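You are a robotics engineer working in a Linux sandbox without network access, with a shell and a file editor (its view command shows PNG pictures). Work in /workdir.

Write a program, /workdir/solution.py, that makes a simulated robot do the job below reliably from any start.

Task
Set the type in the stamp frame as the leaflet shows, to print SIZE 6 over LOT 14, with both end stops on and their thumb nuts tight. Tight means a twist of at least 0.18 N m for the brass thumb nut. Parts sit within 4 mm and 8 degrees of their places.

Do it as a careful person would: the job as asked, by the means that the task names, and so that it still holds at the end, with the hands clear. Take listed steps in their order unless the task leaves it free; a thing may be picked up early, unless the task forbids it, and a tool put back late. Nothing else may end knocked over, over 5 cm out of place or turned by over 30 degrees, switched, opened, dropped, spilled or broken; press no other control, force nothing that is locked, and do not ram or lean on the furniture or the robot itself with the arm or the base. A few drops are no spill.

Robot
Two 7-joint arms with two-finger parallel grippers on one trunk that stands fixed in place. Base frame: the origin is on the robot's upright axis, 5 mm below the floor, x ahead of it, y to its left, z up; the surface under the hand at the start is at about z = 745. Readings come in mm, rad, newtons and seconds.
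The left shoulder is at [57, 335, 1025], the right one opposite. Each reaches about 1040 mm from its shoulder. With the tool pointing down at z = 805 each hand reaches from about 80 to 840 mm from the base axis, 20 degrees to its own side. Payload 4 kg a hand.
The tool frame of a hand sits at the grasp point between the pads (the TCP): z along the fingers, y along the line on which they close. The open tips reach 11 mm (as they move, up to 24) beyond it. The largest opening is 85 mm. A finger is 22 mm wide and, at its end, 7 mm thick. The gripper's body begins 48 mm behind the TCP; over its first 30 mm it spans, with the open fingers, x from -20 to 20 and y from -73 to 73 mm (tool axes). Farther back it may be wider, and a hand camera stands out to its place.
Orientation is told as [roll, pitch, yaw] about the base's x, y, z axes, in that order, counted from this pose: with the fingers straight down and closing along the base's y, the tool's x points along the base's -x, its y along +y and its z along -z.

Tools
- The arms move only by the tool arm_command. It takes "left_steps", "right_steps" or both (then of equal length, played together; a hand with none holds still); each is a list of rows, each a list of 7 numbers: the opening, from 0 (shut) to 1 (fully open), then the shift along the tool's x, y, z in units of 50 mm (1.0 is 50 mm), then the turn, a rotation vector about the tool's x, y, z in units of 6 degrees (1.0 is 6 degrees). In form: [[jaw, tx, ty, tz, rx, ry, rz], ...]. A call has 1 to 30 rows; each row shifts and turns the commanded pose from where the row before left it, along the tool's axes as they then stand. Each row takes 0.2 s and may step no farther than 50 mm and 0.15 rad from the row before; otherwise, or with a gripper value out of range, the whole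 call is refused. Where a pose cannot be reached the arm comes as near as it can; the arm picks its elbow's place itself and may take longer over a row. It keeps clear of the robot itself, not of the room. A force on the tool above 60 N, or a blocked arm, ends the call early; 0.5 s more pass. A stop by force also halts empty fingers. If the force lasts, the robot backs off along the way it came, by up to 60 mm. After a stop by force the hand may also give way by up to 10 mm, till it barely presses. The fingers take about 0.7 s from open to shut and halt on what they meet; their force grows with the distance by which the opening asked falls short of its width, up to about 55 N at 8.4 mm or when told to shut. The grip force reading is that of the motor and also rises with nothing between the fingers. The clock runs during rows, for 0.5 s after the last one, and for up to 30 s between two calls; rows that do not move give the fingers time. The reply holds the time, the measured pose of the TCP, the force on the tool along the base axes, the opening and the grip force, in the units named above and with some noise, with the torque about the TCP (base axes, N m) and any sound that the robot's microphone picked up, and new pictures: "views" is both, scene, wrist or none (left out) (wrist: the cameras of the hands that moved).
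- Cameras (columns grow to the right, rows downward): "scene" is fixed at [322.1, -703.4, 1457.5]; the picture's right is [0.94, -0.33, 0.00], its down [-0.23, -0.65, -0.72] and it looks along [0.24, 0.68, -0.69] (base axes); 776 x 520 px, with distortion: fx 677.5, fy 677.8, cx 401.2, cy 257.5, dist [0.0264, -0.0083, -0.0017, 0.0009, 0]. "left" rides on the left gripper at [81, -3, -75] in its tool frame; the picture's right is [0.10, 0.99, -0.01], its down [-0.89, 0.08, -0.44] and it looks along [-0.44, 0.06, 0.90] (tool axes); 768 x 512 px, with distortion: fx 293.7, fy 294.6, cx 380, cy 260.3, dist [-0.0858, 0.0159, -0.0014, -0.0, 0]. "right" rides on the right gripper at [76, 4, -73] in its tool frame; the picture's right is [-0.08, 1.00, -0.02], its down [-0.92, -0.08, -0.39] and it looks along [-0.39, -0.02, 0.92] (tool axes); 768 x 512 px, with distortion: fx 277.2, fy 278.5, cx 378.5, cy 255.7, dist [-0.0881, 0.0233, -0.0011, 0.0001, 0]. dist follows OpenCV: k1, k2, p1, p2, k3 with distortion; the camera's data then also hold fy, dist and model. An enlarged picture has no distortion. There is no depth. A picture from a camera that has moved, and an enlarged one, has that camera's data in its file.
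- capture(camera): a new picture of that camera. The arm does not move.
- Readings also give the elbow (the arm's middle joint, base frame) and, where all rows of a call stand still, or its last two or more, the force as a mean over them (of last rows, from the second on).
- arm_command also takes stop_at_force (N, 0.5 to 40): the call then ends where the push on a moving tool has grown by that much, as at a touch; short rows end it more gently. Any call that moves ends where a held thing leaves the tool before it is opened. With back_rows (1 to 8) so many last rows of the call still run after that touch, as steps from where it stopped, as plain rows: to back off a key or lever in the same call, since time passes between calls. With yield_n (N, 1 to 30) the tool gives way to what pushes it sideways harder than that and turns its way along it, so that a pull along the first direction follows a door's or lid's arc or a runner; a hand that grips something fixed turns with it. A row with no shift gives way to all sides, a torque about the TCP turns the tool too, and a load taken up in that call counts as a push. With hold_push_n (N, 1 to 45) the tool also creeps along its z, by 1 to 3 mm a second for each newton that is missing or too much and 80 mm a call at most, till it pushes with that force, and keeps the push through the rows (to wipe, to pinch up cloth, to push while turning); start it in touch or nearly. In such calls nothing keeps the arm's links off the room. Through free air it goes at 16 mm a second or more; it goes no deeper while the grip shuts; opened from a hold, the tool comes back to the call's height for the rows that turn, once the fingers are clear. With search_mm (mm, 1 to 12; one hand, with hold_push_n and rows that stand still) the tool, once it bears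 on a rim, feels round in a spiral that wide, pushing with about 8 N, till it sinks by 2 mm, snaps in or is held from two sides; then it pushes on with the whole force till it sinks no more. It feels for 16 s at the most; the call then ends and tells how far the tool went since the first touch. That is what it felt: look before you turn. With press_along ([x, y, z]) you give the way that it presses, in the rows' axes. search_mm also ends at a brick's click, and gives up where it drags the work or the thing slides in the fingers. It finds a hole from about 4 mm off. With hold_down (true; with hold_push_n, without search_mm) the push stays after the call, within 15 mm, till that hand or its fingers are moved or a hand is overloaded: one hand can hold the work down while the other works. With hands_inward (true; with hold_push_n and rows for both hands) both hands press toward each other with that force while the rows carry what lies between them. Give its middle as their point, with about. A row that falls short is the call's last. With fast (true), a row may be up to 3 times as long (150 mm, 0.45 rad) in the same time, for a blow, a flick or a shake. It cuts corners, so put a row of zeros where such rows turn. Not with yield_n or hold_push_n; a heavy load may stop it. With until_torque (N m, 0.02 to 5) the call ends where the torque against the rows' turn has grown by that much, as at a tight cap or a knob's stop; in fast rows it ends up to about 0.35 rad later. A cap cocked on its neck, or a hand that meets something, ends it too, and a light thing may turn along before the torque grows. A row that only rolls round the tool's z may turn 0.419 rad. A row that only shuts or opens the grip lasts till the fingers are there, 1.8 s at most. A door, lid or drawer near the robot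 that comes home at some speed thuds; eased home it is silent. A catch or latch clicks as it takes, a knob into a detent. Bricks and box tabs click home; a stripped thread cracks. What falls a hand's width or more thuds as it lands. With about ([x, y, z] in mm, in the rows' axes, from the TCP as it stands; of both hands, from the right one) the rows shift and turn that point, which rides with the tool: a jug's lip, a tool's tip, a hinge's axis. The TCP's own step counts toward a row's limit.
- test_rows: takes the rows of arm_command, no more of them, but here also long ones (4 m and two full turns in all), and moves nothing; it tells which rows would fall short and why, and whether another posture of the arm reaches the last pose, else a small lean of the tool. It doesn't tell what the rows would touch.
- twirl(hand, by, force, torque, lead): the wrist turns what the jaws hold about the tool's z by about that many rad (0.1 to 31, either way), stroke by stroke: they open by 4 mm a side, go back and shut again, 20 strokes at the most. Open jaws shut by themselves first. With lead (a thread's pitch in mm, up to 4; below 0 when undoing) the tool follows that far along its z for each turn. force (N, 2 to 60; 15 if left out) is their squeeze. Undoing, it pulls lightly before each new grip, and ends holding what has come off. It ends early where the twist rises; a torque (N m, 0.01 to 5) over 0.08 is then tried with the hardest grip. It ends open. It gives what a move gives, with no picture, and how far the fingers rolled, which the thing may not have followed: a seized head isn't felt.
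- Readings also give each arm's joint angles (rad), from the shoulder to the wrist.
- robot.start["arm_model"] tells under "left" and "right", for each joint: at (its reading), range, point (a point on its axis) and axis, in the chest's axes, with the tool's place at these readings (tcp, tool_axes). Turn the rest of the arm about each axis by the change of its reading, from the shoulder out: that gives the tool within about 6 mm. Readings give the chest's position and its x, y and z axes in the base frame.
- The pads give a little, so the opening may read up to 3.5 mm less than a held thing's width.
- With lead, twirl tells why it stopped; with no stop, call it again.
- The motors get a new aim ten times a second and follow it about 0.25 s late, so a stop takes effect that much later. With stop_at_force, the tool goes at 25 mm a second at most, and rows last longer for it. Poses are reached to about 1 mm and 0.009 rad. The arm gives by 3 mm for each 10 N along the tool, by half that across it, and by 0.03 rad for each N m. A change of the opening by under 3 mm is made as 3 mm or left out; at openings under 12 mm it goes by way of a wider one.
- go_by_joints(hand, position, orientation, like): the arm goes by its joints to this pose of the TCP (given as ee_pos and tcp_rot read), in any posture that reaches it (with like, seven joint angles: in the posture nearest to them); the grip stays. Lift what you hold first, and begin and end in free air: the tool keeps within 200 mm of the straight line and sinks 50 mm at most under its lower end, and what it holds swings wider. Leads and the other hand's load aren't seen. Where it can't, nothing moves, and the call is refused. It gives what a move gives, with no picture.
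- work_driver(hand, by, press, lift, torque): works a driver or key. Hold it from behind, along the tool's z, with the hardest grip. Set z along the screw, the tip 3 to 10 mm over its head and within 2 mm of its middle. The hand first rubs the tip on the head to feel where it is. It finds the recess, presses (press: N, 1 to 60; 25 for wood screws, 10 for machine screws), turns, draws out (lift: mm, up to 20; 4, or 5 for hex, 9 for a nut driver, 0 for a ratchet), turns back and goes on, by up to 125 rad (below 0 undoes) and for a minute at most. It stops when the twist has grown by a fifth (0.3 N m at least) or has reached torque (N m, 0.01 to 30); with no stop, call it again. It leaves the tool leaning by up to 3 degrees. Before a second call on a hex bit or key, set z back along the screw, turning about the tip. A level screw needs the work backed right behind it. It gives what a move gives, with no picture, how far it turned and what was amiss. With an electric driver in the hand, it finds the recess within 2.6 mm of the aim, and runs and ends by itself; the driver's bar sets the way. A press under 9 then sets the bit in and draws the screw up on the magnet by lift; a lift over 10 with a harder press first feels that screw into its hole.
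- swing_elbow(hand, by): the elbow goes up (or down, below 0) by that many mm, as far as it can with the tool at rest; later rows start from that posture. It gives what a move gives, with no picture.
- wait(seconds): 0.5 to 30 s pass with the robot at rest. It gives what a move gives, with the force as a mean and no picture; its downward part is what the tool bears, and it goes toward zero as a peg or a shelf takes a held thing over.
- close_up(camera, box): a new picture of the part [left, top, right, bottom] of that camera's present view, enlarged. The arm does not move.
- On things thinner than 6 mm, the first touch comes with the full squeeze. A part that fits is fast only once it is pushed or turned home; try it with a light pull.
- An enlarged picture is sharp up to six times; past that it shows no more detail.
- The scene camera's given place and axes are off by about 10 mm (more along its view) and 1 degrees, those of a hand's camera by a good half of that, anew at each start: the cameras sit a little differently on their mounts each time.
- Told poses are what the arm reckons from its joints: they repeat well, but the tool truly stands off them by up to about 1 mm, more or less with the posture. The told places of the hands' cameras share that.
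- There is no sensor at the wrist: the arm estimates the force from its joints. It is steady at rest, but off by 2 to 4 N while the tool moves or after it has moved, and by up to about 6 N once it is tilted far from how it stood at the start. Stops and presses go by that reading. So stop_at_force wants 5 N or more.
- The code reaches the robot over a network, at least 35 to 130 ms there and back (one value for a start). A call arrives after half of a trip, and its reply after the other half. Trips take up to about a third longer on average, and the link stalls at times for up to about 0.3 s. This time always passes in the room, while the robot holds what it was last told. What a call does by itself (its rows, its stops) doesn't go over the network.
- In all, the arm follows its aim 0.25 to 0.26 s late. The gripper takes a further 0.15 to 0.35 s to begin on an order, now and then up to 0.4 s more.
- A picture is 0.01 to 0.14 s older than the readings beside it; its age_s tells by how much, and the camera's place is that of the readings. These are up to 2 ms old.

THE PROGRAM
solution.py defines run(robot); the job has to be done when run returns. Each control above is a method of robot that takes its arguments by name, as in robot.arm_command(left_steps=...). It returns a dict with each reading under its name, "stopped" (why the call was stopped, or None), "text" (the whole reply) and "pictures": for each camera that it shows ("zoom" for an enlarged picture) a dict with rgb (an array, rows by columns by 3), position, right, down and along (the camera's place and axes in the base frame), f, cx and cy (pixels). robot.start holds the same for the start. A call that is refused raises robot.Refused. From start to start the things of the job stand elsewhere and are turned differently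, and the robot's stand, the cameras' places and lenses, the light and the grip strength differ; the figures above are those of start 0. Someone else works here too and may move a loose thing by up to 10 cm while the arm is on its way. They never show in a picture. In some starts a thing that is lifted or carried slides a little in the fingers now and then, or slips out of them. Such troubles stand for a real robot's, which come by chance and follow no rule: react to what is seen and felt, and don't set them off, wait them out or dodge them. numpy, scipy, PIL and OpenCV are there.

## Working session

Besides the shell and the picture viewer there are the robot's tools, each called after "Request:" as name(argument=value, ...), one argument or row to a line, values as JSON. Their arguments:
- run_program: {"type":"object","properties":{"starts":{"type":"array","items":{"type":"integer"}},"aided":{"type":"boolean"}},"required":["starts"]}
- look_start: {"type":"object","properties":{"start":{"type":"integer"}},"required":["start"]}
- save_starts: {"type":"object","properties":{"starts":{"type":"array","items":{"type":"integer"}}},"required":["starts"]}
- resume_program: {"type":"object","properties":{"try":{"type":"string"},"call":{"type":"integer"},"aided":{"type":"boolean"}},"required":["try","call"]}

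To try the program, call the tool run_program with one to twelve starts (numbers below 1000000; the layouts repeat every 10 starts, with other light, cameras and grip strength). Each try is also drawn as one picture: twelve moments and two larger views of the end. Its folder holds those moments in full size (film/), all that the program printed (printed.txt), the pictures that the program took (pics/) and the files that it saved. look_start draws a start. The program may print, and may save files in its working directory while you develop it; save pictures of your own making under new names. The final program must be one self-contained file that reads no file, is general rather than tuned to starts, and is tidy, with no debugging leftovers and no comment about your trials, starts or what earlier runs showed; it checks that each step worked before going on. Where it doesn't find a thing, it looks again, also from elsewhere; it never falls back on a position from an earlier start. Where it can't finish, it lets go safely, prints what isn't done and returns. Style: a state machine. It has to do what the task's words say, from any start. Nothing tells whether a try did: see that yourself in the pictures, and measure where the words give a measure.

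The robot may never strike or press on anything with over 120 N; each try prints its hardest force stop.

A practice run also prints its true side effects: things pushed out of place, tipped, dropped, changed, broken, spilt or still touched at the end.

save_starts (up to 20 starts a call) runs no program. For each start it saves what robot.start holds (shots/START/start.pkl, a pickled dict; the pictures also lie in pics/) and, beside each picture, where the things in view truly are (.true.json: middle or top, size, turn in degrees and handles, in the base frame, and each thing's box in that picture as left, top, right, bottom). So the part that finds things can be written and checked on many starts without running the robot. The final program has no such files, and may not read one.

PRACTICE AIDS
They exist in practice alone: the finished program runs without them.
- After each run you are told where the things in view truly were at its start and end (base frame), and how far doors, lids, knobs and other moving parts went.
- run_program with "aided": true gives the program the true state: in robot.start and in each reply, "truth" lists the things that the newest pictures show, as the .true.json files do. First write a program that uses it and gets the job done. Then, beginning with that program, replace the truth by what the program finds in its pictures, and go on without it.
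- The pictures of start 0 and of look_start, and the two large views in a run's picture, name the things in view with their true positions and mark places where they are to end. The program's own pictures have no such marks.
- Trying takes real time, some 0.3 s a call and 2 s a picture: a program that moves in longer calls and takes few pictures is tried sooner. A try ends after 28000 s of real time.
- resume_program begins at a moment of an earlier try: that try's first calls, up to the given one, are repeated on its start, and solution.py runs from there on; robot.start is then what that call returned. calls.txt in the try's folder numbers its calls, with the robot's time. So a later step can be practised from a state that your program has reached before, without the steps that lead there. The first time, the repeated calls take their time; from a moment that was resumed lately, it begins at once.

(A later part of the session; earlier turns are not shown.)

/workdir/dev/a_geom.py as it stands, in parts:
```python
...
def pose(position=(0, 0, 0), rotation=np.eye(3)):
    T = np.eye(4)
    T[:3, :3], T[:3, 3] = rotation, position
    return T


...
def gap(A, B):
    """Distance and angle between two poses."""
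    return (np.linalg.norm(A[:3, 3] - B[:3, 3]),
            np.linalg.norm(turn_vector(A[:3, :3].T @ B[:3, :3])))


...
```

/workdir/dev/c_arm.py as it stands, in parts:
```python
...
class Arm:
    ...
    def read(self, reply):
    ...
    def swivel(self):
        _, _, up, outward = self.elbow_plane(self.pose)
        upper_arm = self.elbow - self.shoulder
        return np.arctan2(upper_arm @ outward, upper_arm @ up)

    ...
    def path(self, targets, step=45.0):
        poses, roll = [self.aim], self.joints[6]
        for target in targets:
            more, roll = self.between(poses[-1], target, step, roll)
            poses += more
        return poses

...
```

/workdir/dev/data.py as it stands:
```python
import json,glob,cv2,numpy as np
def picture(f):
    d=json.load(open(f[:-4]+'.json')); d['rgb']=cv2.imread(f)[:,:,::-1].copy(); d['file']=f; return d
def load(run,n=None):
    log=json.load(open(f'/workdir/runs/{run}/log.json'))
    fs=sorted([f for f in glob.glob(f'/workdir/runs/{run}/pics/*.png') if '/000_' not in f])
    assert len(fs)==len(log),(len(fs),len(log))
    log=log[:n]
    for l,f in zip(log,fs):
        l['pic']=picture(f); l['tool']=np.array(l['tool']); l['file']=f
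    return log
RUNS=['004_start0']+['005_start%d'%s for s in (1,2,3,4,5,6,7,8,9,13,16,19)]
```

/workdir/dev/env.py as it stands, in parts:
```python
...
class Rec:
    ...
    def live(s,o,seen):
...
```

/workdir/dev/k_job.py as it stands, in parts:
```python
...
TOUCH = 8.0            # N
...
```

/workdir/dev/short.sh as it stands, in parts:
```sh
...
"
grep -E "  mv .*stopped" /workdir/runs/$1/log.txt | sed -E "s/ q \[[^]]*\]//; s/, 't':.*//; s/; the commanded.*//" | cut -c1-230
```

Request:
run_program(
  starts=[36,37,38,42,45,49],
  aided=true,
)

```text
start 36: the program ran to its end; ended at 362 s after 237 calls; force stops 0; side effects: none; picture: runs/021_start36/film.png
truly, at the start (base frame, mm): stamp frame middle [541.0, 72.0, 761.0], turned -169.0 degrees; letter s block middle [842.0, -97.0, 746.0], turned 88.0 degrees; letter i block middle [615.0, -88.0, 757.0], turned 81.0 degrees; letter z block middle [743.0, -163.0, 757.0], turned -121.0 degrees; letter e block middle [524.0, 313.0, 748.0], turned -114.0 degrees; wide spacer middle [678.0, 419.0, 755.0], turned 99.0 degrees; figure six block middle [709.0, -316.0, 748.0], turned -40.0 degrees; letter l block middle [830.0, 380.0, 748.0], turned 10.0 degrees; letter o block middle [457.0, 231.0, 748.0], turned 2.0 degrees; letter t block middle [757.0, 421.0, 757.0], turned -20.0 degrees; narrow spacer middle [583.0, -37.0, 746.0], turned 9.0 degrees; figure one block middle [708.0, 110.0, 748.0], turned 165.0 degrees; figure four block middle [508.0, -197.0, 748.0], turned -34.0 degrees; end stop middle [424.0, 285.0, 746.0], turned -11.0 degrees; end stop middle [768.0, 133.0, 746.0], turned -26.0 degrees; brass thumb nut middle [614.0, 393.0, 750.0], turned 178.0 degrees
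truly, at the end (base frame, mm): stamp frame middle [541.0, 72.0, 761.0], turned -169.0 degrees; letter s block middle [480.0, 28.0, 763.0], turned -169.0 degrees; letter i block middle [496.0, 31.0, 763.0], turned 11.0 degrees; letter z block middle [512.0, 34.0, 763.0], turned 11.0 degrees; letter e block middle [564.0, 45.0, 765.0], turned -74.0 degrees; wide spacer middle [678.0, 419.0, 755.0], turned 99.0 degrees; figure six block middle [709.0, -316.0, 748.0], turned -40.0 degrees; letter l block middle [830.0, 380.0, 748.0], turned 10.0 degrees; letter o block middle [457.0, 231.0, 748.0], turned 2.0 degrees; letter t block middle [757.0, 421.0, 757.0], turned -20.0 degrees; narrow spacer middle [583.0, -37.0, 746.0], turned 9.0 degrees; figure one block middle [708.0, 110.0, 748.0], turned 165.0 degrees; figure four block middle [508.0, -197.0, 748.0], turned -34.0 degrees; end stop middle [424.0, 285.0, 746.0], turned -11.0 degrees; end stop middle [768.0, 133.0, 746.0], turned -26.0 degrees; brass thumb nut middle [614.0, 393.0, 750.0], turned 178.0 degrees
Not done: E, wide spacer, 6, L, O, T, narrow spacer, 1, 4, end stop, end stop, thumb nut, thumb nut

start 37: the program ran to its end; ended at 996 s after 504 calls; force stops 0; side effects: none; picture: runs/021_start37/film.png
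truly, at the start (base frame, mm): stamp frame middle [551.0, 63.0, 761.0], turned -86.0 degrees; letter s block middle [708.0, -12.0, 750.0], turned -61.0 degrees; letter i block middle [775.0, 142.0, 750.0], turned -10.0 degrees; letter z block middle [688.0, 312.0, 757.0], turned -136.0 degrees; letter e block middle [674.0, -74.0, 757.0], turned -113.0 degrees; wide spacer middle [721.0, 66.0, 748.0], turned 73.0 degrees; figure six block middle [453.0, -96.0, 750.0], turned 31.0 degrees; letter l block middle [411.0, 164.0, 750.0], turned -143.0 degrees; letter o block middle [783.0, -236.0, 750.0], turned -31.0 degrees; letter t block middle [523.0, 293.0, 750.0], turned -113.0 degrees; narrow spacer middle [764.0, -108.0, 748.0], turned 29.0 degrees; figure one block middle [737.0, 308.0, 757.0], turned -17.0 degrees; figure four block middle [507.0, -305.0, 750.0], turned -167.0 degrees; end stop middle [698.0, 203.0, 756.0], turned -1.0 degrees; end stop middle [449.0, 58.0, 748.0], turned -78.0 degrees; brass thumb nut middle [777.0, 254.0, 744.0], turned -83.0 degrees
truly, at the end (base frame, mm): stamp frame middle [552.0, 65.0, 761.0], turned -85.0 degrees; letter s block middle [586.0, 6.0, 764.0], turned -85.0 degrees; letter i block middle [585.0, 20.0, 764.0], turned 95.0 degrees; letter z block middle [583.0, 35.0, 764.0], turned -85.0 degrees; letter e block middle [582.0, 54.0, 764.0], turned -85.0 degrees; wide spacer middle [580.0, 74.0, 762.0], turned 95.0 degrees; figure six block middle [578.0, 96.0, 764.0], turned -85.0 degrees; letter l block middle [528.0, 0.0, 764.0], turned -85.0 degrees; letter o block middle [527.0, 20.0, 764.0], turned -85.0 degrees; letter t block middle [525.0, 42.0, 764.0], turned -85.0 degrees; narrow spacer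 middle [523.0, 59.0, 762.0], turned -85.0 degrees; figure one block middle [522.0, 72.0, 764.0], turned -85.0 degrees; figure four block middle [521.0, 91.0, 764.0], turned -85.0 degrees; end stop middle [576.0, 123.0, 762.0], turned -85.0 degrees; end stop middle [518.0, 118.0, 762.0], turned -85.0 degrees; brass thumb nut middle [518.0, 119.0, 777.0], turned 47.0 degrees
SIZE 6 over LOT 14 is set and both nuts are tight.

start 38: the program ran to its end; ended at 1226 s after 619 calls; force stops 0; side effects: none; picture: runs/021_start38/film.png
truly, at the start (base frame, mm): stamp frame middle [578.0, 139.0, 763.0], turned -73.0 degrees; letter s block middle [575.0, -138.0, 759.0], turned -162.0 degrees; letter i block middle [772.0, 63.0, 751.0], turned -168.0 degrees; letter z block middle [723.0, -247.0, 751.0], turned -19.0 degrees; letter e block middle [705.0, 199.0, 751.0], turned 17.0 degrees; wide spacer middle [523.0, 320.0, 752.0], turned 28.0 degrees; figure six block middle [444.0, -109.0, 751.0], turned 49.0 degrees; letter l block middle [648.0, 348.0, 759.0], turned -33.0 degrees; letter o block middle [525.0, -44.0, 751.0], turned -169.0 degrees; letter t block middle [717.0, 140.0, 751.0], turned -147.0 degrees; narrow spacer middle [836.0, -211.0, 749.0], turned 100.0 degrees; figure one block middle [783.0, 183.0, 751.0], turned -134.0 degrees; figure four block middle [723.0, -145.0, 759.0], turned 14.0 degrees; end stop middle [700.0, 381.0, 757.0], turned 35.0 degrees; end stop middle [856.0, -143.0, 749.0], turned -176.0 degrees; brass thumb nut middle [582.0, 440.0, 753.0], turned 123.0 degrees
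truly, at the end (base frame, mm): stamp frame middle [577.0, 140.0, 763.0], turned -71.0 degrees; letter s block middle [628.0, 88.0, 766.0], turned -71.0 degrees; letter i block middle [623.0, 103.0, 766.0], turned -71.0 degrees; letter z block middle [617.0, 118.0, 766.0], turned 109.0 degrees; letter e block middle [611.0, 137.0, 766.0], turned -71.0 degrees; wide spacer middle [604.0, 156.0, 764.0], turned -71.0 degrees; figure six block middle [596.0, 179.0, 766.0], turned -71.0 degrees; letter l block middle [570.0, 66.0, 766.0], turned -71.0 degrees; letter o block middle [564.0, 87.0, 766.0], turned -71.0 degrees; letter t block middle [555.0, 109.0, 766.0], turned -71.0 degrees; narrow spacer middle [550.0, 126.0, 764.0], turned 109.0 degrees; figure one block middle [545.0, 139.0, 766.0], turned -71.0 degrees; figure four block middle [538.0, 157.0, 766.0], turned -71.0 degrees; end stop middle [587.0, 205.0, 764.0], turned -71.0 degrees; end stop middle [529.0, 185.0, 764.0], turned -71.0 degrees; brass thumb nut middle [529.0, 186.0, 780.0], turned -55.0 degrees
SIZE 6 over LOT 14 is set and both nuts are tight.

start 42: the program ran to its end; ended at 1091 s after 524 calls; force stops 0; side effects: none; picture: runs/021_start42/film.png
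truly, at the start (base frame, mm): stamp frame middle [519.0, 59.0, 759.0], turned -157.0 degrees; letter s block middle [731.0, 83.0, 745.0], turned -89.0 degrees; letter i block middle [548.0, -170.0, 753.0], turned -155.0 degrees; letter z block middle [714.0, -80.0, 753.0], turned -56.0 degrees; letter e block middle [739.0, 264.0, 753.0], turned -38.0 degrees; wide spacer middle [455.0, 194.0, 743.0], turned -82.0 degrees; figure six block middle [679.0, 107.0, 745.0], turned -145.0 degrees; letter l block middle [506.0, 322.0, 745.0], turned -65.0 degrees; letter o block middle [628.0, -232.0, 753.0], turned 76.0 degrees; letter t block middle [752.0, 137.0, 745.0], turned 67.0 degrees; narrow spacer middle [762.0, 33.0, 743.0], turned 26.0 degrees; figure one block middle [703.0, 360.0, 753.0], turned -134.0 degrees; figure four block middle [848.0, -215.0, 745.0], turned 176.0 degrees; end stop middle [712.0, 9.0, 743.0], turned 79.0 degrees; end stop middle [410.0, -286.0, 743.0], turned -7.0 degrees; brass thumb nut middle [372.0, 236.0, 739.0], turned -17.0 degrees
truly, at the end (base frame, mm): stamp frame middle [520.0, 60.0, 759.0], turned -157.0 degrees; letter s block middle [468.0, 2.0, 761.0], turned -157.0 degrees; letter i block middle [483.0, 8.0, 761.0], turned -157.0 degrees; letter z block middle [499.0, 15.0, 761.0], turned 23.0 degrees; letter e block middle [519.0, 24.0, 761.0], turned -157.0 degrees; wide spacer middle [540.0, 33.0, 759.0], turned -157.0 degrees; figure six block middle [563.0, 42.0, 761.0], turned -157.0 degrees; letter l block middle [440.0, 62.0, 761.0], turned -157.0 degrees; letter o block middle [462.0, 71.0, 761.0], turned 23.0 degrees; letter t block middle [485.0, 81.0, 761.0], turned -157.0 degrees; narrow spacer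 middle [503.0, 89.0, 759.0], turned -157.0 degrees; figure one block middle [517.0, 95.0, 761.0], turned -157.0 degrees; figure four block middle [536.0, 103.0, 761.0], turned -157.0 degrees; end stop middle [591.0, 55.0, 759.0], turned 23.0 degrees; end stop middle [566.0, 116.0, 759.0], turned 23.0 degrees; brass thumb nut middle [566.0, 116.0, 776.0], turned 98.0 degrees
SIZE 6 over LOT 14 is set and both nuts are tight.

start 45: the program ran to its end; ended at 1254 s after 619 calls; force stops 0; side effects: none; picture: runs/021_start45/film.png
truly, at the start (base frame, mm): stamp frame middle [518.0, 16.0, 761.0], turned -30.0 degrees; letter s block middle [675.0, 8.0, 749.0], turned -54.0 degrees; letter i block middle [453.0, 155.0, 749.0], turned 92.0 degrees; letter z block middle [574.0, 127.0, 757.0], turned -66.0 degrees; letter e block middle [576.0, 198.0, 757.0], turned -28.0 degrees; wide spacer middle [664.0, -184.0, 755.0], turned 63.0 degrees; figure six block middle [711.0, 254.0, 757.0], turned -55.0 degrees; letter l block middle [781.0, -36.0, 749.0], turned -74.0 degrees; letter o block middle [565.0, -254.0, 754.0], turned 56.0 degrees; letter t block middle [717.0, 348.0, 749.0], turned -71.0 degrees; narrow spacer middle [631.0, -249.0, 755.0], turned -114.0 degrees; figure one block middle [820.0, 266.0, 749.0], turned -135.0 degrees; figure four block middle [533.0, -169.0, 749.0], turned -80.0 degrees; end stop middle [686.0, 187.0, 755.0], turned -112.0 degrees; end stop middle [728.0, -233.0, 755.0], turned 73.0 degrees; brass thumb nut middle [500.0, 245.0, 743.0], turned 27.0 degrees
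truly, at the end (base frame, mm): stamp frame middle [519.0, 16.0, 761.0], turned -30.0 degrees; letter s block middle [587.0, 11.0, 763.0], turned -30.0 degrees; letter i block middle [574.0, 18.0, 763.0], turned 150.0 degrees; letter z block middle [561.0, 25.0, 763.0], turned 150.0 degrees; letter e block middle [545.0, 34.0, 763.0], turned -30.0 degrees; wide spacer middle [528.0, 45.0, 761.0], turned 150.0 degrees; figure six block middle [508.0, 56.0, 763.0], turned -30.0 degrees; letter l block middle [559.0, -41.0, 763.0], turned -30.0 degrees; letter o block middle [541.0, -31.0, 763.0], turned -30.0 degrees; letter t block middle [522.0, -19.0, 763.0], turned -30.0 degrees; narrow spacer middle [507.0, -11.0, 761.0], turned -30.0 degrees; figure one block middle [496.0, -4.0, 763.0], turned -30.0 degrees; figure four block middle [480.0, 5.0, 763.0], turned -30.0 degrees; end stop middle [456.0, 19.0, 761.0], turned 150.0 degrees; end stop middle [484.0, 69.0, 761.0], turned -30.0 degrees; brass thumb nut middle [484.0, 69.0, 776.0], turned -165.0 degrees
SIZE 6 over LOT 14 is set and both nuts are tight.

start 49: the program ran to its end; ended at 921 s after 491 calls; force stops 0; side effects: none; picture: runs/021_start49/film.png
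truly, at the start (base frame, mm): stamp frame middle [479.0, 57.0, 754.0], turned -178.0 degrees; letter s block middle [643.0, -53.0, 750.0], turned 80.0 degrees; letter i block middle [647.0, 138.0, 742.0], turned -25.0 degrees; letter z block middle [711.0, 107.0, 742.0], turned 31.0 degrees; letter e block middle [763.0, 341.0, 750.0], turned 22.0 degrees; wide spacer middle [816.0, 339.0, 746.0], turned 28.0 degrees; figure six block middle [838.0, -218.0, 742.0], turned 173.0 degrees; letter l block middle [614.0, 65.0, 742.0], turned 153.0 degrees; letter o block middle [449.0, 200.0, 742.0], turned -161.0 degrees; letter t block middle [721.0, 45.0, 742.0], turned -171.0 degrees; narrow spacer middle [787.0, -281.0, 740.0], turned 169.0 degrees; figure one block middle [655.0, -1.0, 742.0], turned 88.0 degrees; figure four block middle [432.0, -218.0, 742.0], turned -108.0 degrees; end stop middle [629.0, 393.0, 748.0], turned 2.0 degrees; end stop middle [436.0, -153.0, 740.0], turned 118.0 degrees; brass thumb nut middle [741.0, 233.0, 744.0], turned 152.0 degrees
truly, at the end (base frame, mm): stamp frame middle [480.0, 58.0, 754.0], turned -177.0 degrees; letter s block middle [416.0, 24.0, 757.0], turned -177.0 degrees; letter i block middle [431.0, 25.0, 757.0], turned 3.0 degrees; letter z block middle [447.0, 26.0, 757.0], turned 3.0 degrees; letter e block middle [467.0, 27.0, 757.0], turned -177.0 degrees; wide spacer middle [488.0, 28.0, 755.0], turned -177.0 degrees; figure six block middle [511.0, 29.0, 757.0], turned -177.0 degrees; letter l block middle [411.0, 86.0, 757.0], turned -177.0 degrees; letter o block middle [432.0, 87.0, 757.0], turned -177.0 degrees; letter t block middle [456.0, 88.0, 757.0], turned -177.0 degrees; narrow spacer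 middle [474.0, 88.0, 755.0], turned -177.0 degrees; figure one block middle [488.0, 89.0, 757.0], turned -177.0 degrees; figure four block middle [508.0, 90.0, 757.0], turned -177.0 degrees; end stop middle [539.0, 92.0, 755.0], turned 2.0 degrees; end stop middle [540.0, 31.0, 755.0], turned -177.0 degrees; brass thumb nut middle [538.0, 92.0, 771.0], turned -41.0 degrees
SIZE 6 over LOT 14 is set and both nuts are tight.
```

```bash
cd /workdir && sh dev/short.sh 021_start36 | cut -c1-230; tail -40 runs/021_start36/log.txt | grep -v "  mv" | cut -c1-150 | tail -12; for s in 37 38 42 45 49; do echo == $s; grep -E "press \[|STEADY|LET_GO|UNWOUND|frame moved" runs/021_start$s/log.txt | awk '{$1="";printf "%s;",$0}'; echo; done; grep -A22 -m1 STEADY runs/021_start37/log.txt | sed -E "s/ q \[[^]]*\]//; s/'press_along[^]]*\]//; s/; the commanded.*//" | cut -c1-200
```

```text
0 #0 SURVEY None pool [6,1.0,[709,-317,748],1.0,E,0.98,[524,313,747],1.0,O,0.9
130 #14 S R STAGE 31.6 33.0  REFIT S 0.57 0.74 [839.6 -98.3 745.7] [-2.2 -0.3 0.] 0.032 HELD 0.75 0.75 [-1.3 0.7 0.5] [0.059 0.2 0.065]
164 #18 SEARCH S pool [S,0.9,[375,-16,750],-1.0,S,0.51,[212,94,758],-0.0,S,0.4
188 #23 S R STAGE 10.5 20.63  HELD 0.84 0.84 [1.6 -0.3 -1.] [0.024 0.004 0.036]
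209 #27 SEARCH S pool [narr,0.91,[583,-37,746],1.0,4,0.91,[508,-198,747],1.0,S
233 #32 S R STAGE 5.6 20.63 
256 #37 S R T 1.0 33.0 
276 #44 I R T 2.4 33.0 
298 #51 Z R T 2.6 33.0  w1.4 HELD 0.86 0.86 [0.6 -0.7 -1.7] [0.144 0.013 0.038]
318 #58 Z R T 1.0 33.0  HELD 0.9 0.9 [0.1 0.5 2.5] [-0.003 0.01 0.]
337 #65 E L T 1.5 33.0  short10.9
376 #74 INSPECT E
385 #78 E L T 4.0 33.0 
395 #80 RETIRE E
 162 #18   mv r 6 [392.3 -30.1 764.8] err [ 0.  -0.7  3.5] 0.009 F [-0.4  0.2  1.2] w 32.8 {'stop_at_force': 8.0} {'stopped': "stopped in row 6 (right hand): the force on the tool changed by as much as was asked
 207 #27   mv r 7 [ 500.5 -108.1  756. ] err [ 0.2 -0.1  4. ] 0.014 F [-1.5  0.3  1.9] w 20.4 {'stop_at_force': 8.0} {'stopped': "stopped in row 7 (right hand): the force on the tool changed by as much as was asked
 397 #80   mv l 18 [527.3  41.4 770.7] err [ 0.3  0.2 40.9] 0.0 F [2.1 0.1 0.4] w 32.8 {'stop_at_force': 8.0} {'stopped': "stopped in row 10 (left hand): the force on the tool changed by as much as was asked
 383 #78   confirm S 0.6 0.87 [ 0.2 -0.4 -0. ] 0.025
 383 #78   confirm I 0.63 0.87 [-0.1 -0.4 -0. ] 0.081
 384 #78   confirm Z 0.65 0.81 [ 0.3 -0.1 -0. ] 0.008
 384 #78 CHOOSE E
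 385 #78  plan E left True 4.0 33.0 [[0.0, 0.0, -1.0], [-2.5, 0.0, 24.13]]
 385 #78 APPROACH E
 388 #79   refit E 0.83 1.01 [359.1  76.1 747.4] [-0.8 -0.3  0. ] 0.002
 389 #80   refit E 0.86 0.93 [359.5  76.2 747.4] [0.4 0.1 0. ] 0.002
 389 #80 GRASP E
 391 #80   width 32.8 -0.2
 391 #80 CARRY E
 395 #80 RETIRE E
== 37
 #134 STEADY thumb nut; #135 press [0.4 0.3 1.3]; #139 LET_GO thumb nut; #147 STEADY thumb nut; #148 press [0.1 0. 0.8]; #151 LET_GO thumb nut; #151 STEADY thumb nut; #152 press [0.1 0.6 1.5]; #154 LET_GO thumb nut;
== 38
 #171 STEADY thumb nut; #172 press [ 0.3 -0.1 2.1]; #176 LET_GO thumb nut; #188 STEADY thumb nut; #189 press [0.2 0.4 2.6]; #192 LET_GO thumb nut; #192 STEADY thumb nut; #193 press [ 0.1 -0.3 2.7]; #195 LET_GO thumb nut;
== 42
 #143 STEADY thumb nut; #144 press [ 0.1 -0. -0.6]; #149 LET_GO thumb nut; #157 STEADY thumb nut; #158 press [ 0.6 0.3 -0.9]; #162 LET_GO thumb nut;
== 45
 #156 STEADY thumb nut; #157 press [-0.7 -0.5 0.3]; #159 LET_GO thumb nut; #159 STEADY thumb nut; #160 LET_GO thumb nut; #165 STEADY thumb nut; #166 press [-0.3 0.8 1. ]; #169 LET_GO thumb nut; #177 STEADY thumb nut; #177 STEADY thumb nut; #177 STEADY thumb nut; #177 STEADY thumb nut; #177 STEADY thumb nut; #177 STEADY thumb nut; #177 STEADY thumb nut; #177 STEADY thumb nut; #177 STEADY thumb nut; #177 STEADY thumb nut; #181 LET_GO thumb nut;
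== 49
 #136 STEADY thumb nut; #137 press [-0.2 0.3 3.8]; #141 LET_GO thumb nut; #149 STEADY thumb nut; #150 press [ 0.6 -0.7 -1.1]; #154 LET_GO thumb nut;
 480 #134 STEADY thumb nut
 482 #134   mv l 2 [576.8 121.2 843.9] err [ 0.9 -0.7  1.5] 0.003 F [-0.1  0.4 -0.1] w 35.5  {'t': 469.8}
 482 #135   frame 0.83 [551.3  63.1 738.9] [-0.  -0.2  0. ] 0.0
 482 #135   confirm thumb nut 0.78 0.91 [-0.   0.   5.2] 0.0
 486 #135   mv r 28 [559.  -61.5 880.2] err [-0.7 -0.  -0.5] 0.006 F [0.  0.8 0.9] w 0.0  {'t': 476.2}
 488 #135   mv r 8 [556.6 -22.9 796.3] err [-1.2  0.6  0.1] 0.006 F [-0.9 -0.4 -0.3] w 0.0  {'t': 478.4}
 488 #135   mv r 1 [557.8 -23.5 796.3] err [-1.1  0.6  0.2] 0.008 F [-0.5 -0.7 -0.8] w 0.0  {'t': 479.1}
 490 #135   mv r 7 [557.8 -23.5 778.3] err [-1.1  0.2  7.5] 0.007 F [-1.9 -0.2  1.9] w 0.0 {'stop_at_force': 8.0} {'stopped': "stopped in row 7 (right hand): the force on the tool changed by as much a
 493 #135   mv r 8 [556.7 -23.3 785.8] err [ 0.2  0.  -0.2] 0.009 F [-6.8 -3.6 17.9] w 0.0 {'hold_push_n': 18.0, 'hold_down': True, } {'t': 483.2}
 493 #135   press [0.4 0.3 1.3]
 494 #136   frame 0.84 [551.2  63.1 738.9] [-0. -0. -0.] 0.0
 494 #136   confirm thumb nut 0.79 0.91 [-0.   0.   5.3] 0.0
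 494 #136 TIGHTEN thumb nut
 496 #136   mv l 2 [576.7 121.  821. ] err [ 0.2 -1.1  1.6] 0.004 F [ 0.  -0.6  1.3] w 35.5  {'t': 484.4}
 498 #136   mv l 4 [576.5 122.  805.4] err [ 1.  -0.8  1.6] 0.006 F [-1.1  1.5 -0.2] w 35.5 {'stop_at_force': 8.0} {'t': 485.7}
 499 #136   mv l 1 [575.7 121.8 805.4] err [ 1.3 -0.8  1.9] 0.001 F [-1.   0.  -0.4] w 35.5  {'t': 486.5}
 500 #136   mv l 1 [575.4 121.8 805.1] err [ 1.2 -0.9  1.7] 0.003 F [-0.2 -0.6 -0.3] w 35.5  {'t': 487.2}
 598 #136   twirl [0.8 0.4 0.3] [0.3, 0.7, -0.7] [-5.1, -2.4, 16.9] {'t': 549.6, 'fingers rolled': 14.835, 'strokes': 6}
 604 #136   mv l 19 [576.7 121.  843.9] err [ 1.  -0.6 -0.1] 0.003 F [-0.1  0.1 -0.8] w 32.8  {'t': 554.2}
 604 #137   frame 0.83 [551.5  63.4 739.1] [0.3 0.3 0.2] 0.003
 604 #137   confirm thumb nut 0.8 0.91 [-0.  0.  3.] 0.0
 604 #137 TIGHTEN thumb nut
 606 #137   mv l 2 [576.8 121.4 819. ] err [ 0.2 -0.3 -0.7] 0.003 F [ 0.1 -0.7  0.7] w 32.8  {'t': 555.3}
```

```bash
cd /workdir && cat > dev/cut.sh <<'E'
# usage: cut.sh run lo hi
awk -v lo=$2 -v hi=$3 '{n=substr($2,2)+0; if(n>=lo&&n<=hi){$1="";print}}' /workdir/runs/$1/log.txt | grep -v zoom | sed -E "s/'press_along[^]]*\]//; s/; the commanded.*//; s/ \{'t': [0-9.]*\}//; s/\{'stop_at_force': 8.0\}/sf/; s/\{'stopped': .stopped in//; s/the force on the tool changed.*/TOUCH/; s/\[ /[/g; s/ \]/]/g" | cut -c1-${4:-170}
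E
sh dev/cut.sh 021_start36 67 80 | grep -v -E "refit|confirm|CHOOSE" | head -50
```

```text
 #67 GRASP E
 #67 mv l 7 [523.6 317. 770.9] err [2.2 0.6 0.6] 0.005 F [1.5 -0.5 -0.7] w 42.0 q [1.316, 1.309, 0.955] sf
 #67 mv l 2 [523.6 317. 770.9] err [2.2 0.6 0.9] 0.005 F [1.4 -0.5 -0.3] w 32.8 q [1.314, 1.309, 0.955]
 #67 width 32.8 -0.2
 #67 CARRY E
 #67 mv l 3 [523.6 317. 840.8] err [2.4 0.9 0.9] 0.005 F [1.5 0.3 -1.9] w 32.8 q [1.182, 1.4, 1.014]
 #67 mv l 8 [536.6 38. 840.8] err [0.4 6.6 0.7] 0.021 F [2.3 0.5 -0.8] w 32.8 q [1.269, 1.546, 1.607]
 #67 SET E
 #69 held 0.93 0.93 [0.1 -0.9 0.9] [0.002 0.006 0.007]
 #69 frame 0.83 [541. 72.4 734.4] [0.7 0.7 -1.3] 0.005
 #69 mv l 3 [540.4 40.2 814.8] err [-1.8 3.7 17.1] 0.023 F [0.5 0.5 -1.2] w 32.8 q [1.304, 1.543, 1.6]
 #71 held 0.92 0.92 [-0.3 0.3 -1.2] [-0.003 0.002 0.011]
 #71 frame 0.84 [541.4 73. 734.9] [0.4 0.7 0.4] 0.001
 #71 mv l 4 [540.5 40.5 798.] err [-0.3 4. 26.2] 0.023 F [1.4 -0.3 -0.6] w 32.8 q [1.314, 1.532, 1.6]
 #71 mv l 1 [540.5 40.5 798.] err [0.7 3.8 17.3] 0.023 F [1.4 0.2 -1.2] w 32.8 q [1.325, 1.522, 1.602]
 #71 mv l 1 [540.5 40.5 798.] err [-0.2 3.3 8.7] 0.017 F [0.6 0. -1.] w 32.8 q [1.354, 1.532, 1.593]
 #71 mv l 1 [540.5 40.5 798.] err [1.1 3.4 4.9] 0.017 F [0.9 -0.2 0.4] w 32.8 q [1.36, 1.529, 1.595]
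 #71 mv l 5 [540.5 40.5 785.4] err [2.7 3.2 10.9] 0.017 F [1.7 0.7 3.8] w 32.8 q [1.388, 1.541, 1.592] sf
 #71 short 10.9
 #71 mv l 3 [543.2 43.7 839.9] err [-1.4 0.3 -3.1] 0.002 F [2.6 0. -1.2] w 32.8 q [1.272, 1.527, 1.628]
 #71 CARRY E
 #71 mv l 2 [537.1 39.8 839.9] err [5.1 4.7 -2.4] 0.016 F [1. 0.1 -2.] w 32.8 q [1.319, 1.578, 1.616]
 #71 CARRY E
 #71 mv l 5 [484.3 -89. 839.9] err [56.5 132.5 -2.5] 0.016 F [1.6 -0.2 -1.4] w 32.8 q [1.319, 1.576, 1.611]
 #71 CARRY E
 #71 mv l 5 [484.2 -91.3 839.9] err [57. 134.1 -2.6] 0.538 F [2.2 -0.1 -0.4] w 32.8 q [1.356, 1.613, 1.602]
 #71 CARRY E
 #71 mv l 5 [483.2 -87. 839.9] err [57.8 128.9 -2.4] 0.51 F [2.1 0.2 -0.9] w 32.8 q [1.318, 1.569, 1.613]
 #71 CARRY E
 #71 mv l 9 [481.3 -85.8 839.9] err [59.4 127.6 -2.5] 1.019 F [1.2 0.6 -0.9] w 32.8 q [1.335, 1.588, 1.592]
 #71 CARRY E
 #71 mv l 12 [479. -85.7 839.9] err [61.8 127.5 -2.3] 1.524 F [1.8 0.9 -1.5] w 32.8 q [1.333, 1.587, 1.574]
 #71 CARRY E
 #71 mv l 16 [477. -86.8 839.9] err [64.5 127.9 -1.5] 2.023 F [0.9 0.7 -1.4] w 32.8 q [1.335, 1.581, 1.546]
 #71 CARRY E
 #71 mv l 19 [475.8 -88.7 839.9] err [65.3 129. -1.6] 2.493 F [1.4 0.3 -1.8] w 32.8 q [1.316, 1.559, 1.499]
 #71 CARRY E
 #71 mv l 22 [475.7 -91. 839.9] err [66.5 130.9 -1.4] 2.964 F [1.2 0. -2.] w 32.8 q [1.314, 1.555, 1.45]
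 #71 CARRY E
 #71 mv l 26 [476.8 -93. 839.9] err [65.3 132.1 -1.] 2.838 F [1.1 0.7 -1.] w 32.8 q [1.265, 1.506, 1.422]
 #71 CARRY E
 #71 mv l 29 [478.7 -94.2 839.9] err [63.5 133.1 -1.] 2.375 F [2.3 0.6 -1.] w 32.8 q [1.279, 1.515, 1.358]
 #71 CARRY E
 #71 mv l 28 [358.7 70.8 839.9] err [-0.3 0.4 -0.2] 0.006 F [1.7 0.9 -1.] w 32.8 q [0.941, 1.007, -2.813]
 #71 PUT_ASIDE E
 #73 held 0.92 0.92 [-0.2 0.4 0.1] [-0.004 -0.002 0.007]
 #73 mv l 3 [358.4 71.1 795.5] err [0.5 -0.3 -0.2] 0.007 F [1.6 0. -1.4] w 32.8 q [1.175, 1.072, -3.0]
 #73 mv l 7 [357.8 71.4 770.6] err [0.5 0.8 1.3] 0.006 F [-0.1 0.5 1.5] w 32.8 q [1.271, 1.101, -3.072] sf
 #73 mv l 2 [357.8 71.4 770.6] err [0.5 0.8 0.4] 0.006 F [1.3 -0.5 -0.4] w 42.4 q [1.264, 1.105, -3.061]
 #73 mv l 4 [357.8 71.4 839.9] err [0.1 0.4 0.7] 0.006 F [1.7 0.3 -1.] w 42.4 q [1.089, 1.192, -2.969]
```

```bash
cd /workdir && sh dev/cut.sh 021_start45 158 160 | tail -22; echo; sh dev/cut.sh 021_start45 177 177 | head -16; echo;  sh dev/cut.sh 021_start37 150 151 | grep -B8 LET_GO; echo;  sh dev/cut.sh 021_start38 191 192 | grep -B6 LET_GO
```

```text
 #158 mv l 2 [484.9 69.8 821.8] err [-1.1 -0.1 -0.3] 0.006 F [3.1 1.8 0.6] w 35.9 q [0.963, 1.124, -1.028]
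 #158 mv l 4 [485.9 69.9 808.2] err [-1.1 -0.1 -0.3] 0.011 F [2.8 -0.2 1.1] w 35.9 q [0.986, 1.101, -1.042] sf
 #158 twirl [-1.5 0.7 1.7] [1.4, -0.2, 2.6] [-6.5, -3.3, 18.3] {'stopped': 'the grip shut on nothing', 't': 746.1, 'fingers rolled': 13.334, 'strokes': 6}
 #158 mv l 19 [484.9 69.8 843.3] err [0.1 0.3 0.1] 0.003 F [2.5 0.8 2.7] w 0.0 q [0.883, 1.127, -0.967]
 #159 frame 0.76 [518.5 16.4 738.4] [0.1 0.2 0.] 0.0
 #159 confirm thumb nut 0.85 0.69 [0. 0. 3.5] 0.0
 #159 TIGHTEN thumb nut
 #159 mv l 2 [484.9 70. 818.7] err [0.2 0.2 -0.] 0.003 F [1.3 -1.7 2.] w 0.0 q [0.96, 1.112, -1.019]
 #159 mv l 4 [484.8 69.8 804.8] err [-0.2 0. 4.7] 0.007 F [2.3 -0.3 1.9] w 0.0 q [0.991, 1.11, -1.042] sf  row 4 (left hand): TOUCH
 #159 mv l 2 [484.6 69.8 843.4] err [0.7 0. 0.5] 0.006 F [1.3 0.8 0.5] w 0.0 q [0.935, 1.18, -1.004]
 #159 LET_GO thumb nut
 #159 mv r 2 [588.9 -30.7 799.5] err [0.8 0.2 -12.1] 0.007 F [-1. -1.2 1.1] w 0.0 q [-1.203, 1.67, -1.772]
 #159 mv r 4 [612.4 -61.7 868.3] err [0.1 -0.7 0.1] 0.004 F [-0.6 0.1 -0.1] w 0.0 q [-1.154, 1.817, -1.881]
 #159 mv r 16 [390. -450. 1010.] err [0.1 -0.4 2.1] 0.004 F [-1.3 -1.3 0.9] w 0.0 q [-0.649, 1.491, -2.765]
 #159 CHOOSE thumb nut
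 #159 STEADY thumb nut
 #159 mv l 3 [484.9 70. 843.4] err [1. -0.2 -0.3] 0.003 F [1.9 -0.5 -0.1] w 35.9 q [0.894, 1.147, -1.232]
 #160 frame 0.73 [518.1 16.4 737.7] [-0.4 -0. -0.6] 0.001
 #160 confirm thumb nut 0.79 0.17 [0. 0. 3.5] 0.0
 #160 LET_GO thumb nut
 #160 SEARCH thumb nut
 #160 mv l 18 [484.5 156.2 878.4] err [0.6 0.4 -0.9] 0.007 F [2.7 1.5 1.7] w 84.8 q [0.068, 0.648, -2.541]

 #177 frame 0.74 [518.8 16.9 738.] [0.5 0.5 -0.1] 0.003
 #177 confirm thumb nut 0.74 0.86 [0. -0. 6.1] 0.0
 #177 CHOOSE thumb nut
 #177 STEADY thumb nut
 #177 mv r 13 [390. -450. 1010.] err [-1.3 1.1 2.8] 0.006 F [0.4 -2.1 -0.4] w 31.5 q [-0.009, 1.182, 2.697]
 #177 mv l 12 [455.7 19.7 843.] err [-0.9 16.1 5.6] 0.007 F [2.4 -0.1 0.8] w 35.3 q [1.187, 1.449, 0.813]
 #177 CHOOSE thumb nut
 #177 STEADY thumb nut
 #177 mv l 5 [455.7 19.7 843.] err [1.1 14.7 5.1] 0.367 F [1.5 0.5 1.7] w 35.3 q [1.18, 1.419, 0.67]
 #177 CHOOSE thumb nut
 #177 STEADY thumb nut
 #177 mv l 8 [455.7 19.7 843.] err [2.4 13.8 4.3] 0.758 F [0.6 1.7 1.3] w 35.3 q [1.189, 1.431, 0.538]
 #177 CHOOSE thumb nut
 #177 STEADY thumb nut
 #177 mv l 7 [455.7 19.7 843.] err [1.4 12.1 4.1] 0.67 F [3.1 2.5 0.8] w 35.3 q [1.208, 1.454, 0.668]
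 #177 CHOOSE thumb nut

 #150 twirl [-0.7 2.2 3.1] [-1.2, -1.3, 1.6] [-4.3, -3.3, 17.5] {'stopped': 'the grip shut on nothing', 't': 861.7, 'fingers rolled': 10.908, 'strokes': 5}
 #150 mv l 9 [519.9 118.5 844.3] err [-0.1 -0.5 0.3] 0.005 F [-0.8 1. 0.6] w 0.0 q [0.265, 0.913, 0.649]
 #151 frame 0.85 [552. 64.4 739.3] [-0.7 0.1 0.1] 0.006
 #151 confirm thumb nut 0.69 0.9 [-0. 0. 1.8] 0.0
 #151 TIGHTEN thumb nut
 #151 mv l 2 [518.9 118.3 818.] err [0. -0.3 -0.2] 0.005 F [0.3 -0.7 0.6] w 0.0 q [0.281, 0.848, 0.637]
 #151 mv l 4 [518.9 118.6 804.2] err [-0.7 -0. 4.2] 0.01 F [1.1 0.4 -0.3] w 0.0 q [0.286, 0.826, 0.632] sf  row 4 (left hand): TOUCH
 #151 mv l 2 [518.2 118.6 844.3] err [0.6 0.2 -0.1] 0.005 F [0.2 0.1 0.5] w 0.0 q [0.267, 0.904, 0.649]
 #151 LET_GO thumb nut

 #192 frame 0.76 [577.7 138.2 739.] [0.5 0.5 0.] 0.002
 #192 confirm thumb nut 0.82 0.92 [-0. -0. 2.1] 0.0
 #192 TIGHTEN thumb nut
 #192 mv l 2 [530. 185.1 820.1] err [-0.2 -0.9 -0.7] 0.003 F [0.6 -0.2 1.1] w 0.0 q [0.335, 0.826, 0.99]
 #192 mv l 4 [530.2 186. 806.8] err [-0.6 -0.6 4.9] 0.003 F [1.1 -0.1 1.8] w 0.0 q [0.339, 0.817, 0.986] sf  row 4 (left hand): TOUCH
 #192 mv l 2 [529.6 185.4 844.] err [0.2 0.4 -0.] 0.002 F [0.3 -0.3 -1.3] w 0.0 q [0.316, 0.894, 1.005]
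 #192 LET_GO thumb nut
```

```bash
cd /workdir && grep -c "on nothing" runs/02*/log.txt runs/014*/log.txt | grep -v ":0"; cat > /tmp/t.py <<'E'
exec(open('dev/env.py').read())
st=pickle.load(open('shots/0/start.pkl','rb'))
for h in ('left','right'): print(h,np.round(st['arm_model'][h]['range'],2).tolist(),np.round(st['arm_model'][h]['axis'][0],2),np.round(st['arm_model'][h]['point'][:2]))
def arms(R):
    for c in R.calls:
        seen={}
        j=c[2][0][3]
        A=R.live(j['arms'],seen); yield c[0],c[1],R.live(j['arm'],seen)
for run,lo,hi in (('021_start36',60,80),('021_start45',120,181)):
    R=Rec(run); last=None
    for k,n,a in arms(R):
        if lo<=n<=hi and a.name=='left' and (last is None or gap(last,a.pose)[0]>50):
            last=a.pose; print(n,k[:8],a.pose[:3,3].round(),np.round(a.joints,2),a.elbow.round(),round(a.swivel(),2))
import collections
for run in sorted(glob.glob('runs/02*')):
    R=Rec(os.path.basename(run)); S=collections.defaultdict(list)
    for k,n,a in arms(R): S[a.name].append([a.swivel(),*a.joints[:3]])
    print(run[5:],*[ (h[0],np.min(v,0).round(1).tolist(),np.max(v,0).round(1).tolist()) for h,v in sorted(S.items())])
E
python /tmp/t.py
```

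```text
runs/021_start37/log.txt:1
runs/021_start38/log.txt:1
runs/021_start45/log.txt:1
left [[-3.05, 3.05], [-2.2, 2.2], [-3.05, 3.05], [0.03, 2.53], [-3.05, 3.05], [-2.04, 2.04], [-3.05, 3.05]] [ 0.  0. -1.] [[  60.  330. -128.]
 [  57.  335.    0.]]
right [[-3.05, 3.05], [-2.2, 2.2], [-3.05, 3.05], [0.03, 2.53], [-3.05, 3.05], [-2.04, 2.04], [-3.05, 3.05]] [0. 0. 1.] [[  60. -330. -128.]
 [  60. -335.    0.]]
66 refit [528. 318. 842.] [ 2.41 -1.16  1.67  1.76  1.19  1.41  1.01] [ 355.  576. 1198.] 1.23
68 see_held [537.  45. 842.] [ 3.06 -1.28  1.64  1.41  1.27  1.55  1.61] [ 461.  350. 1152.] 1.35
72 see_held [358.  71. 840.] [ 3.06 -0.83  1.96  2.    0.94  1.01 -2.81] [ 367.  340. 1312.] 0.79
78 refit_fr [569.  78. 882.] [ 3.06 -1.25  1.67  1.09  1.09  1.71 -0.28] [ 458.  350. 1162.] 1.34
79 refit [359.  74. 841.] [ 3.   -1.24  1.49  2.01  1.24  1.5   0.05] [ 454.  374. 1166.] 1.39
80 plan [527.  41. 840.] [ 3.06 -1.25  1.67  1.45  1.24  1.5  -1.44] [ 458.  351. 1162.] 1.31
136 refit [685. 188. 842.] [ 2.93 -1.28  1.79  0.98  1.21  1.56  1.22] [ 455.  401. 1151.] 1.25
138 plan [480.  36. 844.] [ 3.06 -1.27  1.59  1.59  1.27  1.54 -0.84] [ 460.  351. 1154.] 1.37
139 see_held [375. 120. 843.] [ 2.9  -1.38  1.34  2.05  1.29  1.69  1.81] [ 462.  417. 1112.] 1.6
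149 refit [499. 246. 844.] [ 2.59 -0.94  1.91  1.83  1.    1.15  0.  ] [ 354.  495. 1277.] 0.91
151 refit [499. 246. 790.] [ 2.62 -1.02  2.    1.87  1.11  1.06 -0.07] [ 376.  494. 1249.] 0.91
152 see_held [485.  70. 844.] [ 3.06 -0.94  2.06  1.64  0.9   1.14 -0.72] [ 395.  342. 1279.] 0.81
165 refit_fr [486.  60. 899.] [ 3.06 -1.12  1.63  1.51  1.14  1.61 -1.26] [ 437.  349. 1212.] 1.25
166 refit_fr [484.  70. 842.] [ 2.98 -1.16  1.72  1.65  1.17  1.4  -1.69] [ 441.  378. 1198.] 1.2
020_start30 ('l', [-0.5, -0.4, 0.4, -1.3], [1.1, 0.9, 1.3, 0.6]) ('r', [-0.5, 0.0, 0.5, -0.2], [0.2, 1.0, 1.1, 0.6])
020_start31 ('l', [-0.6, 0.0, 0.6, -0.8], [0.7, 0.9, 1.2, 0.7]) ('r', [-0.5, -0.0, 0.5, -0.9], [0.7, 1.0, 1.2, 0.7])
020_start32 ('l', [-0.3, -1.0, 0.4, -0.9], [0.8, 1.2, 1.3, 0.5]) ('r', [-0.6, -0.1, 0.5, -1.0], [0.7, 0.9, 1.3, 0.7])
020_start33 ('l', [-0.2, -0.9, 0.4, -1.0], [0.8, 0.8, 1.3, 0.2]) ('r', [-0.9, 0.2, 0.6, -0.2], [0.2, 1.4, 1.3, 0.9])
020_start34 ('l', [-0.6, -0.1, 0.6, -1.0], [0.8, 1.1, 1.1, 0.8]) ('r', [-0.4, -0.5, 0.5, -0.9], [0.7, 1.2, 1.3, 0.5])
020_start35 ('l', [-0.6, -0.4, 0.6, -1.0], [0.8, 0.8, 1.3, 0.7]) ('r', [-0.7, 0.2, 0.5, -0.2], [0.2, 1.1, 1.2, 0.8])
020_start36 ('r', [-0.7, 0.2, 0.5, 0.4], [-0.2, 0.6, 0.6, 1.1])
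020_start37 ('l', [-0.8, -0.3, 0.5, -0.9], [0.7, 1.1, 1.2, 1.0]) ('r', [-0.8, -0.3, 0.5, -0.3], [0.3, 1.1, 1.2, 0.9])
020_start38 ('l', [-0.3, -0.3, 0.5, -1.0], [0.9, 1.0, 1.2, 0.4]) ('r', [-0.7, -0.0, 0.5, -0.3], [0.2, 1.4, 1.2, 0.8])
020_start39 ('l', [-0.8, -0.1, 0.4, -0.9], [0.7, 1.6, 1.2, 0.9]) ('r', [-0.4, -0.4, 0.5, -1.1], [1.0, 0.8, 1.2, 0.5])
021_start36 ('l', [0.8, 2.4, -1.3, 1.5], [1.5, 3.1, -0.8, 2.0]) ('r', [-0.5, -0.3, 0.5, -1.0], [1.0, 0.9, 1.3, 0.6])
021_start37 ('l', [-0.7, -0.4, 0.6, -0.8], [0.5, 0.9, 1.2, 0.8]) ('r', [-0.8, 0.2, 0.5, -0.3], [0.3, 1.1, 1.2, 1.0])
021_start38 ('l', [-0.5, -0.3, 0.5, -1.1], [0.9, 1.2, 1.2, 0.6]) ('r', [-0.8, 0.0, 0.6, -0.3], [0.2, 1.7, 1.2, 1.0])
021_start42 ('l', [-0.5, -0.2, 0.5, -0.8], [0.7, 1.1, 1.2, 0.5]) ('r', [-0.3, -0.1, 0.4, -1.1], [1.0, 0.8, 1.3, 0.4])
021_start45 ('l', [0.5, 2.6, -1.5, 1.3], [1.7, 3.1, -0.8, 2.4]) ('r', [-1.9, -0.1, 0.5, -0.8], [0.6, 1.7, 1.4, 2.2])
021_start49 ('l', [-0.5, 0.1, 0.6, -0.3], [0.3, 1.2, 1.2, 0.5]) ('r', [-0.5, -0.3, 0.5, -1.1], [1.0, 0.9, 1.3, 0.6])
```

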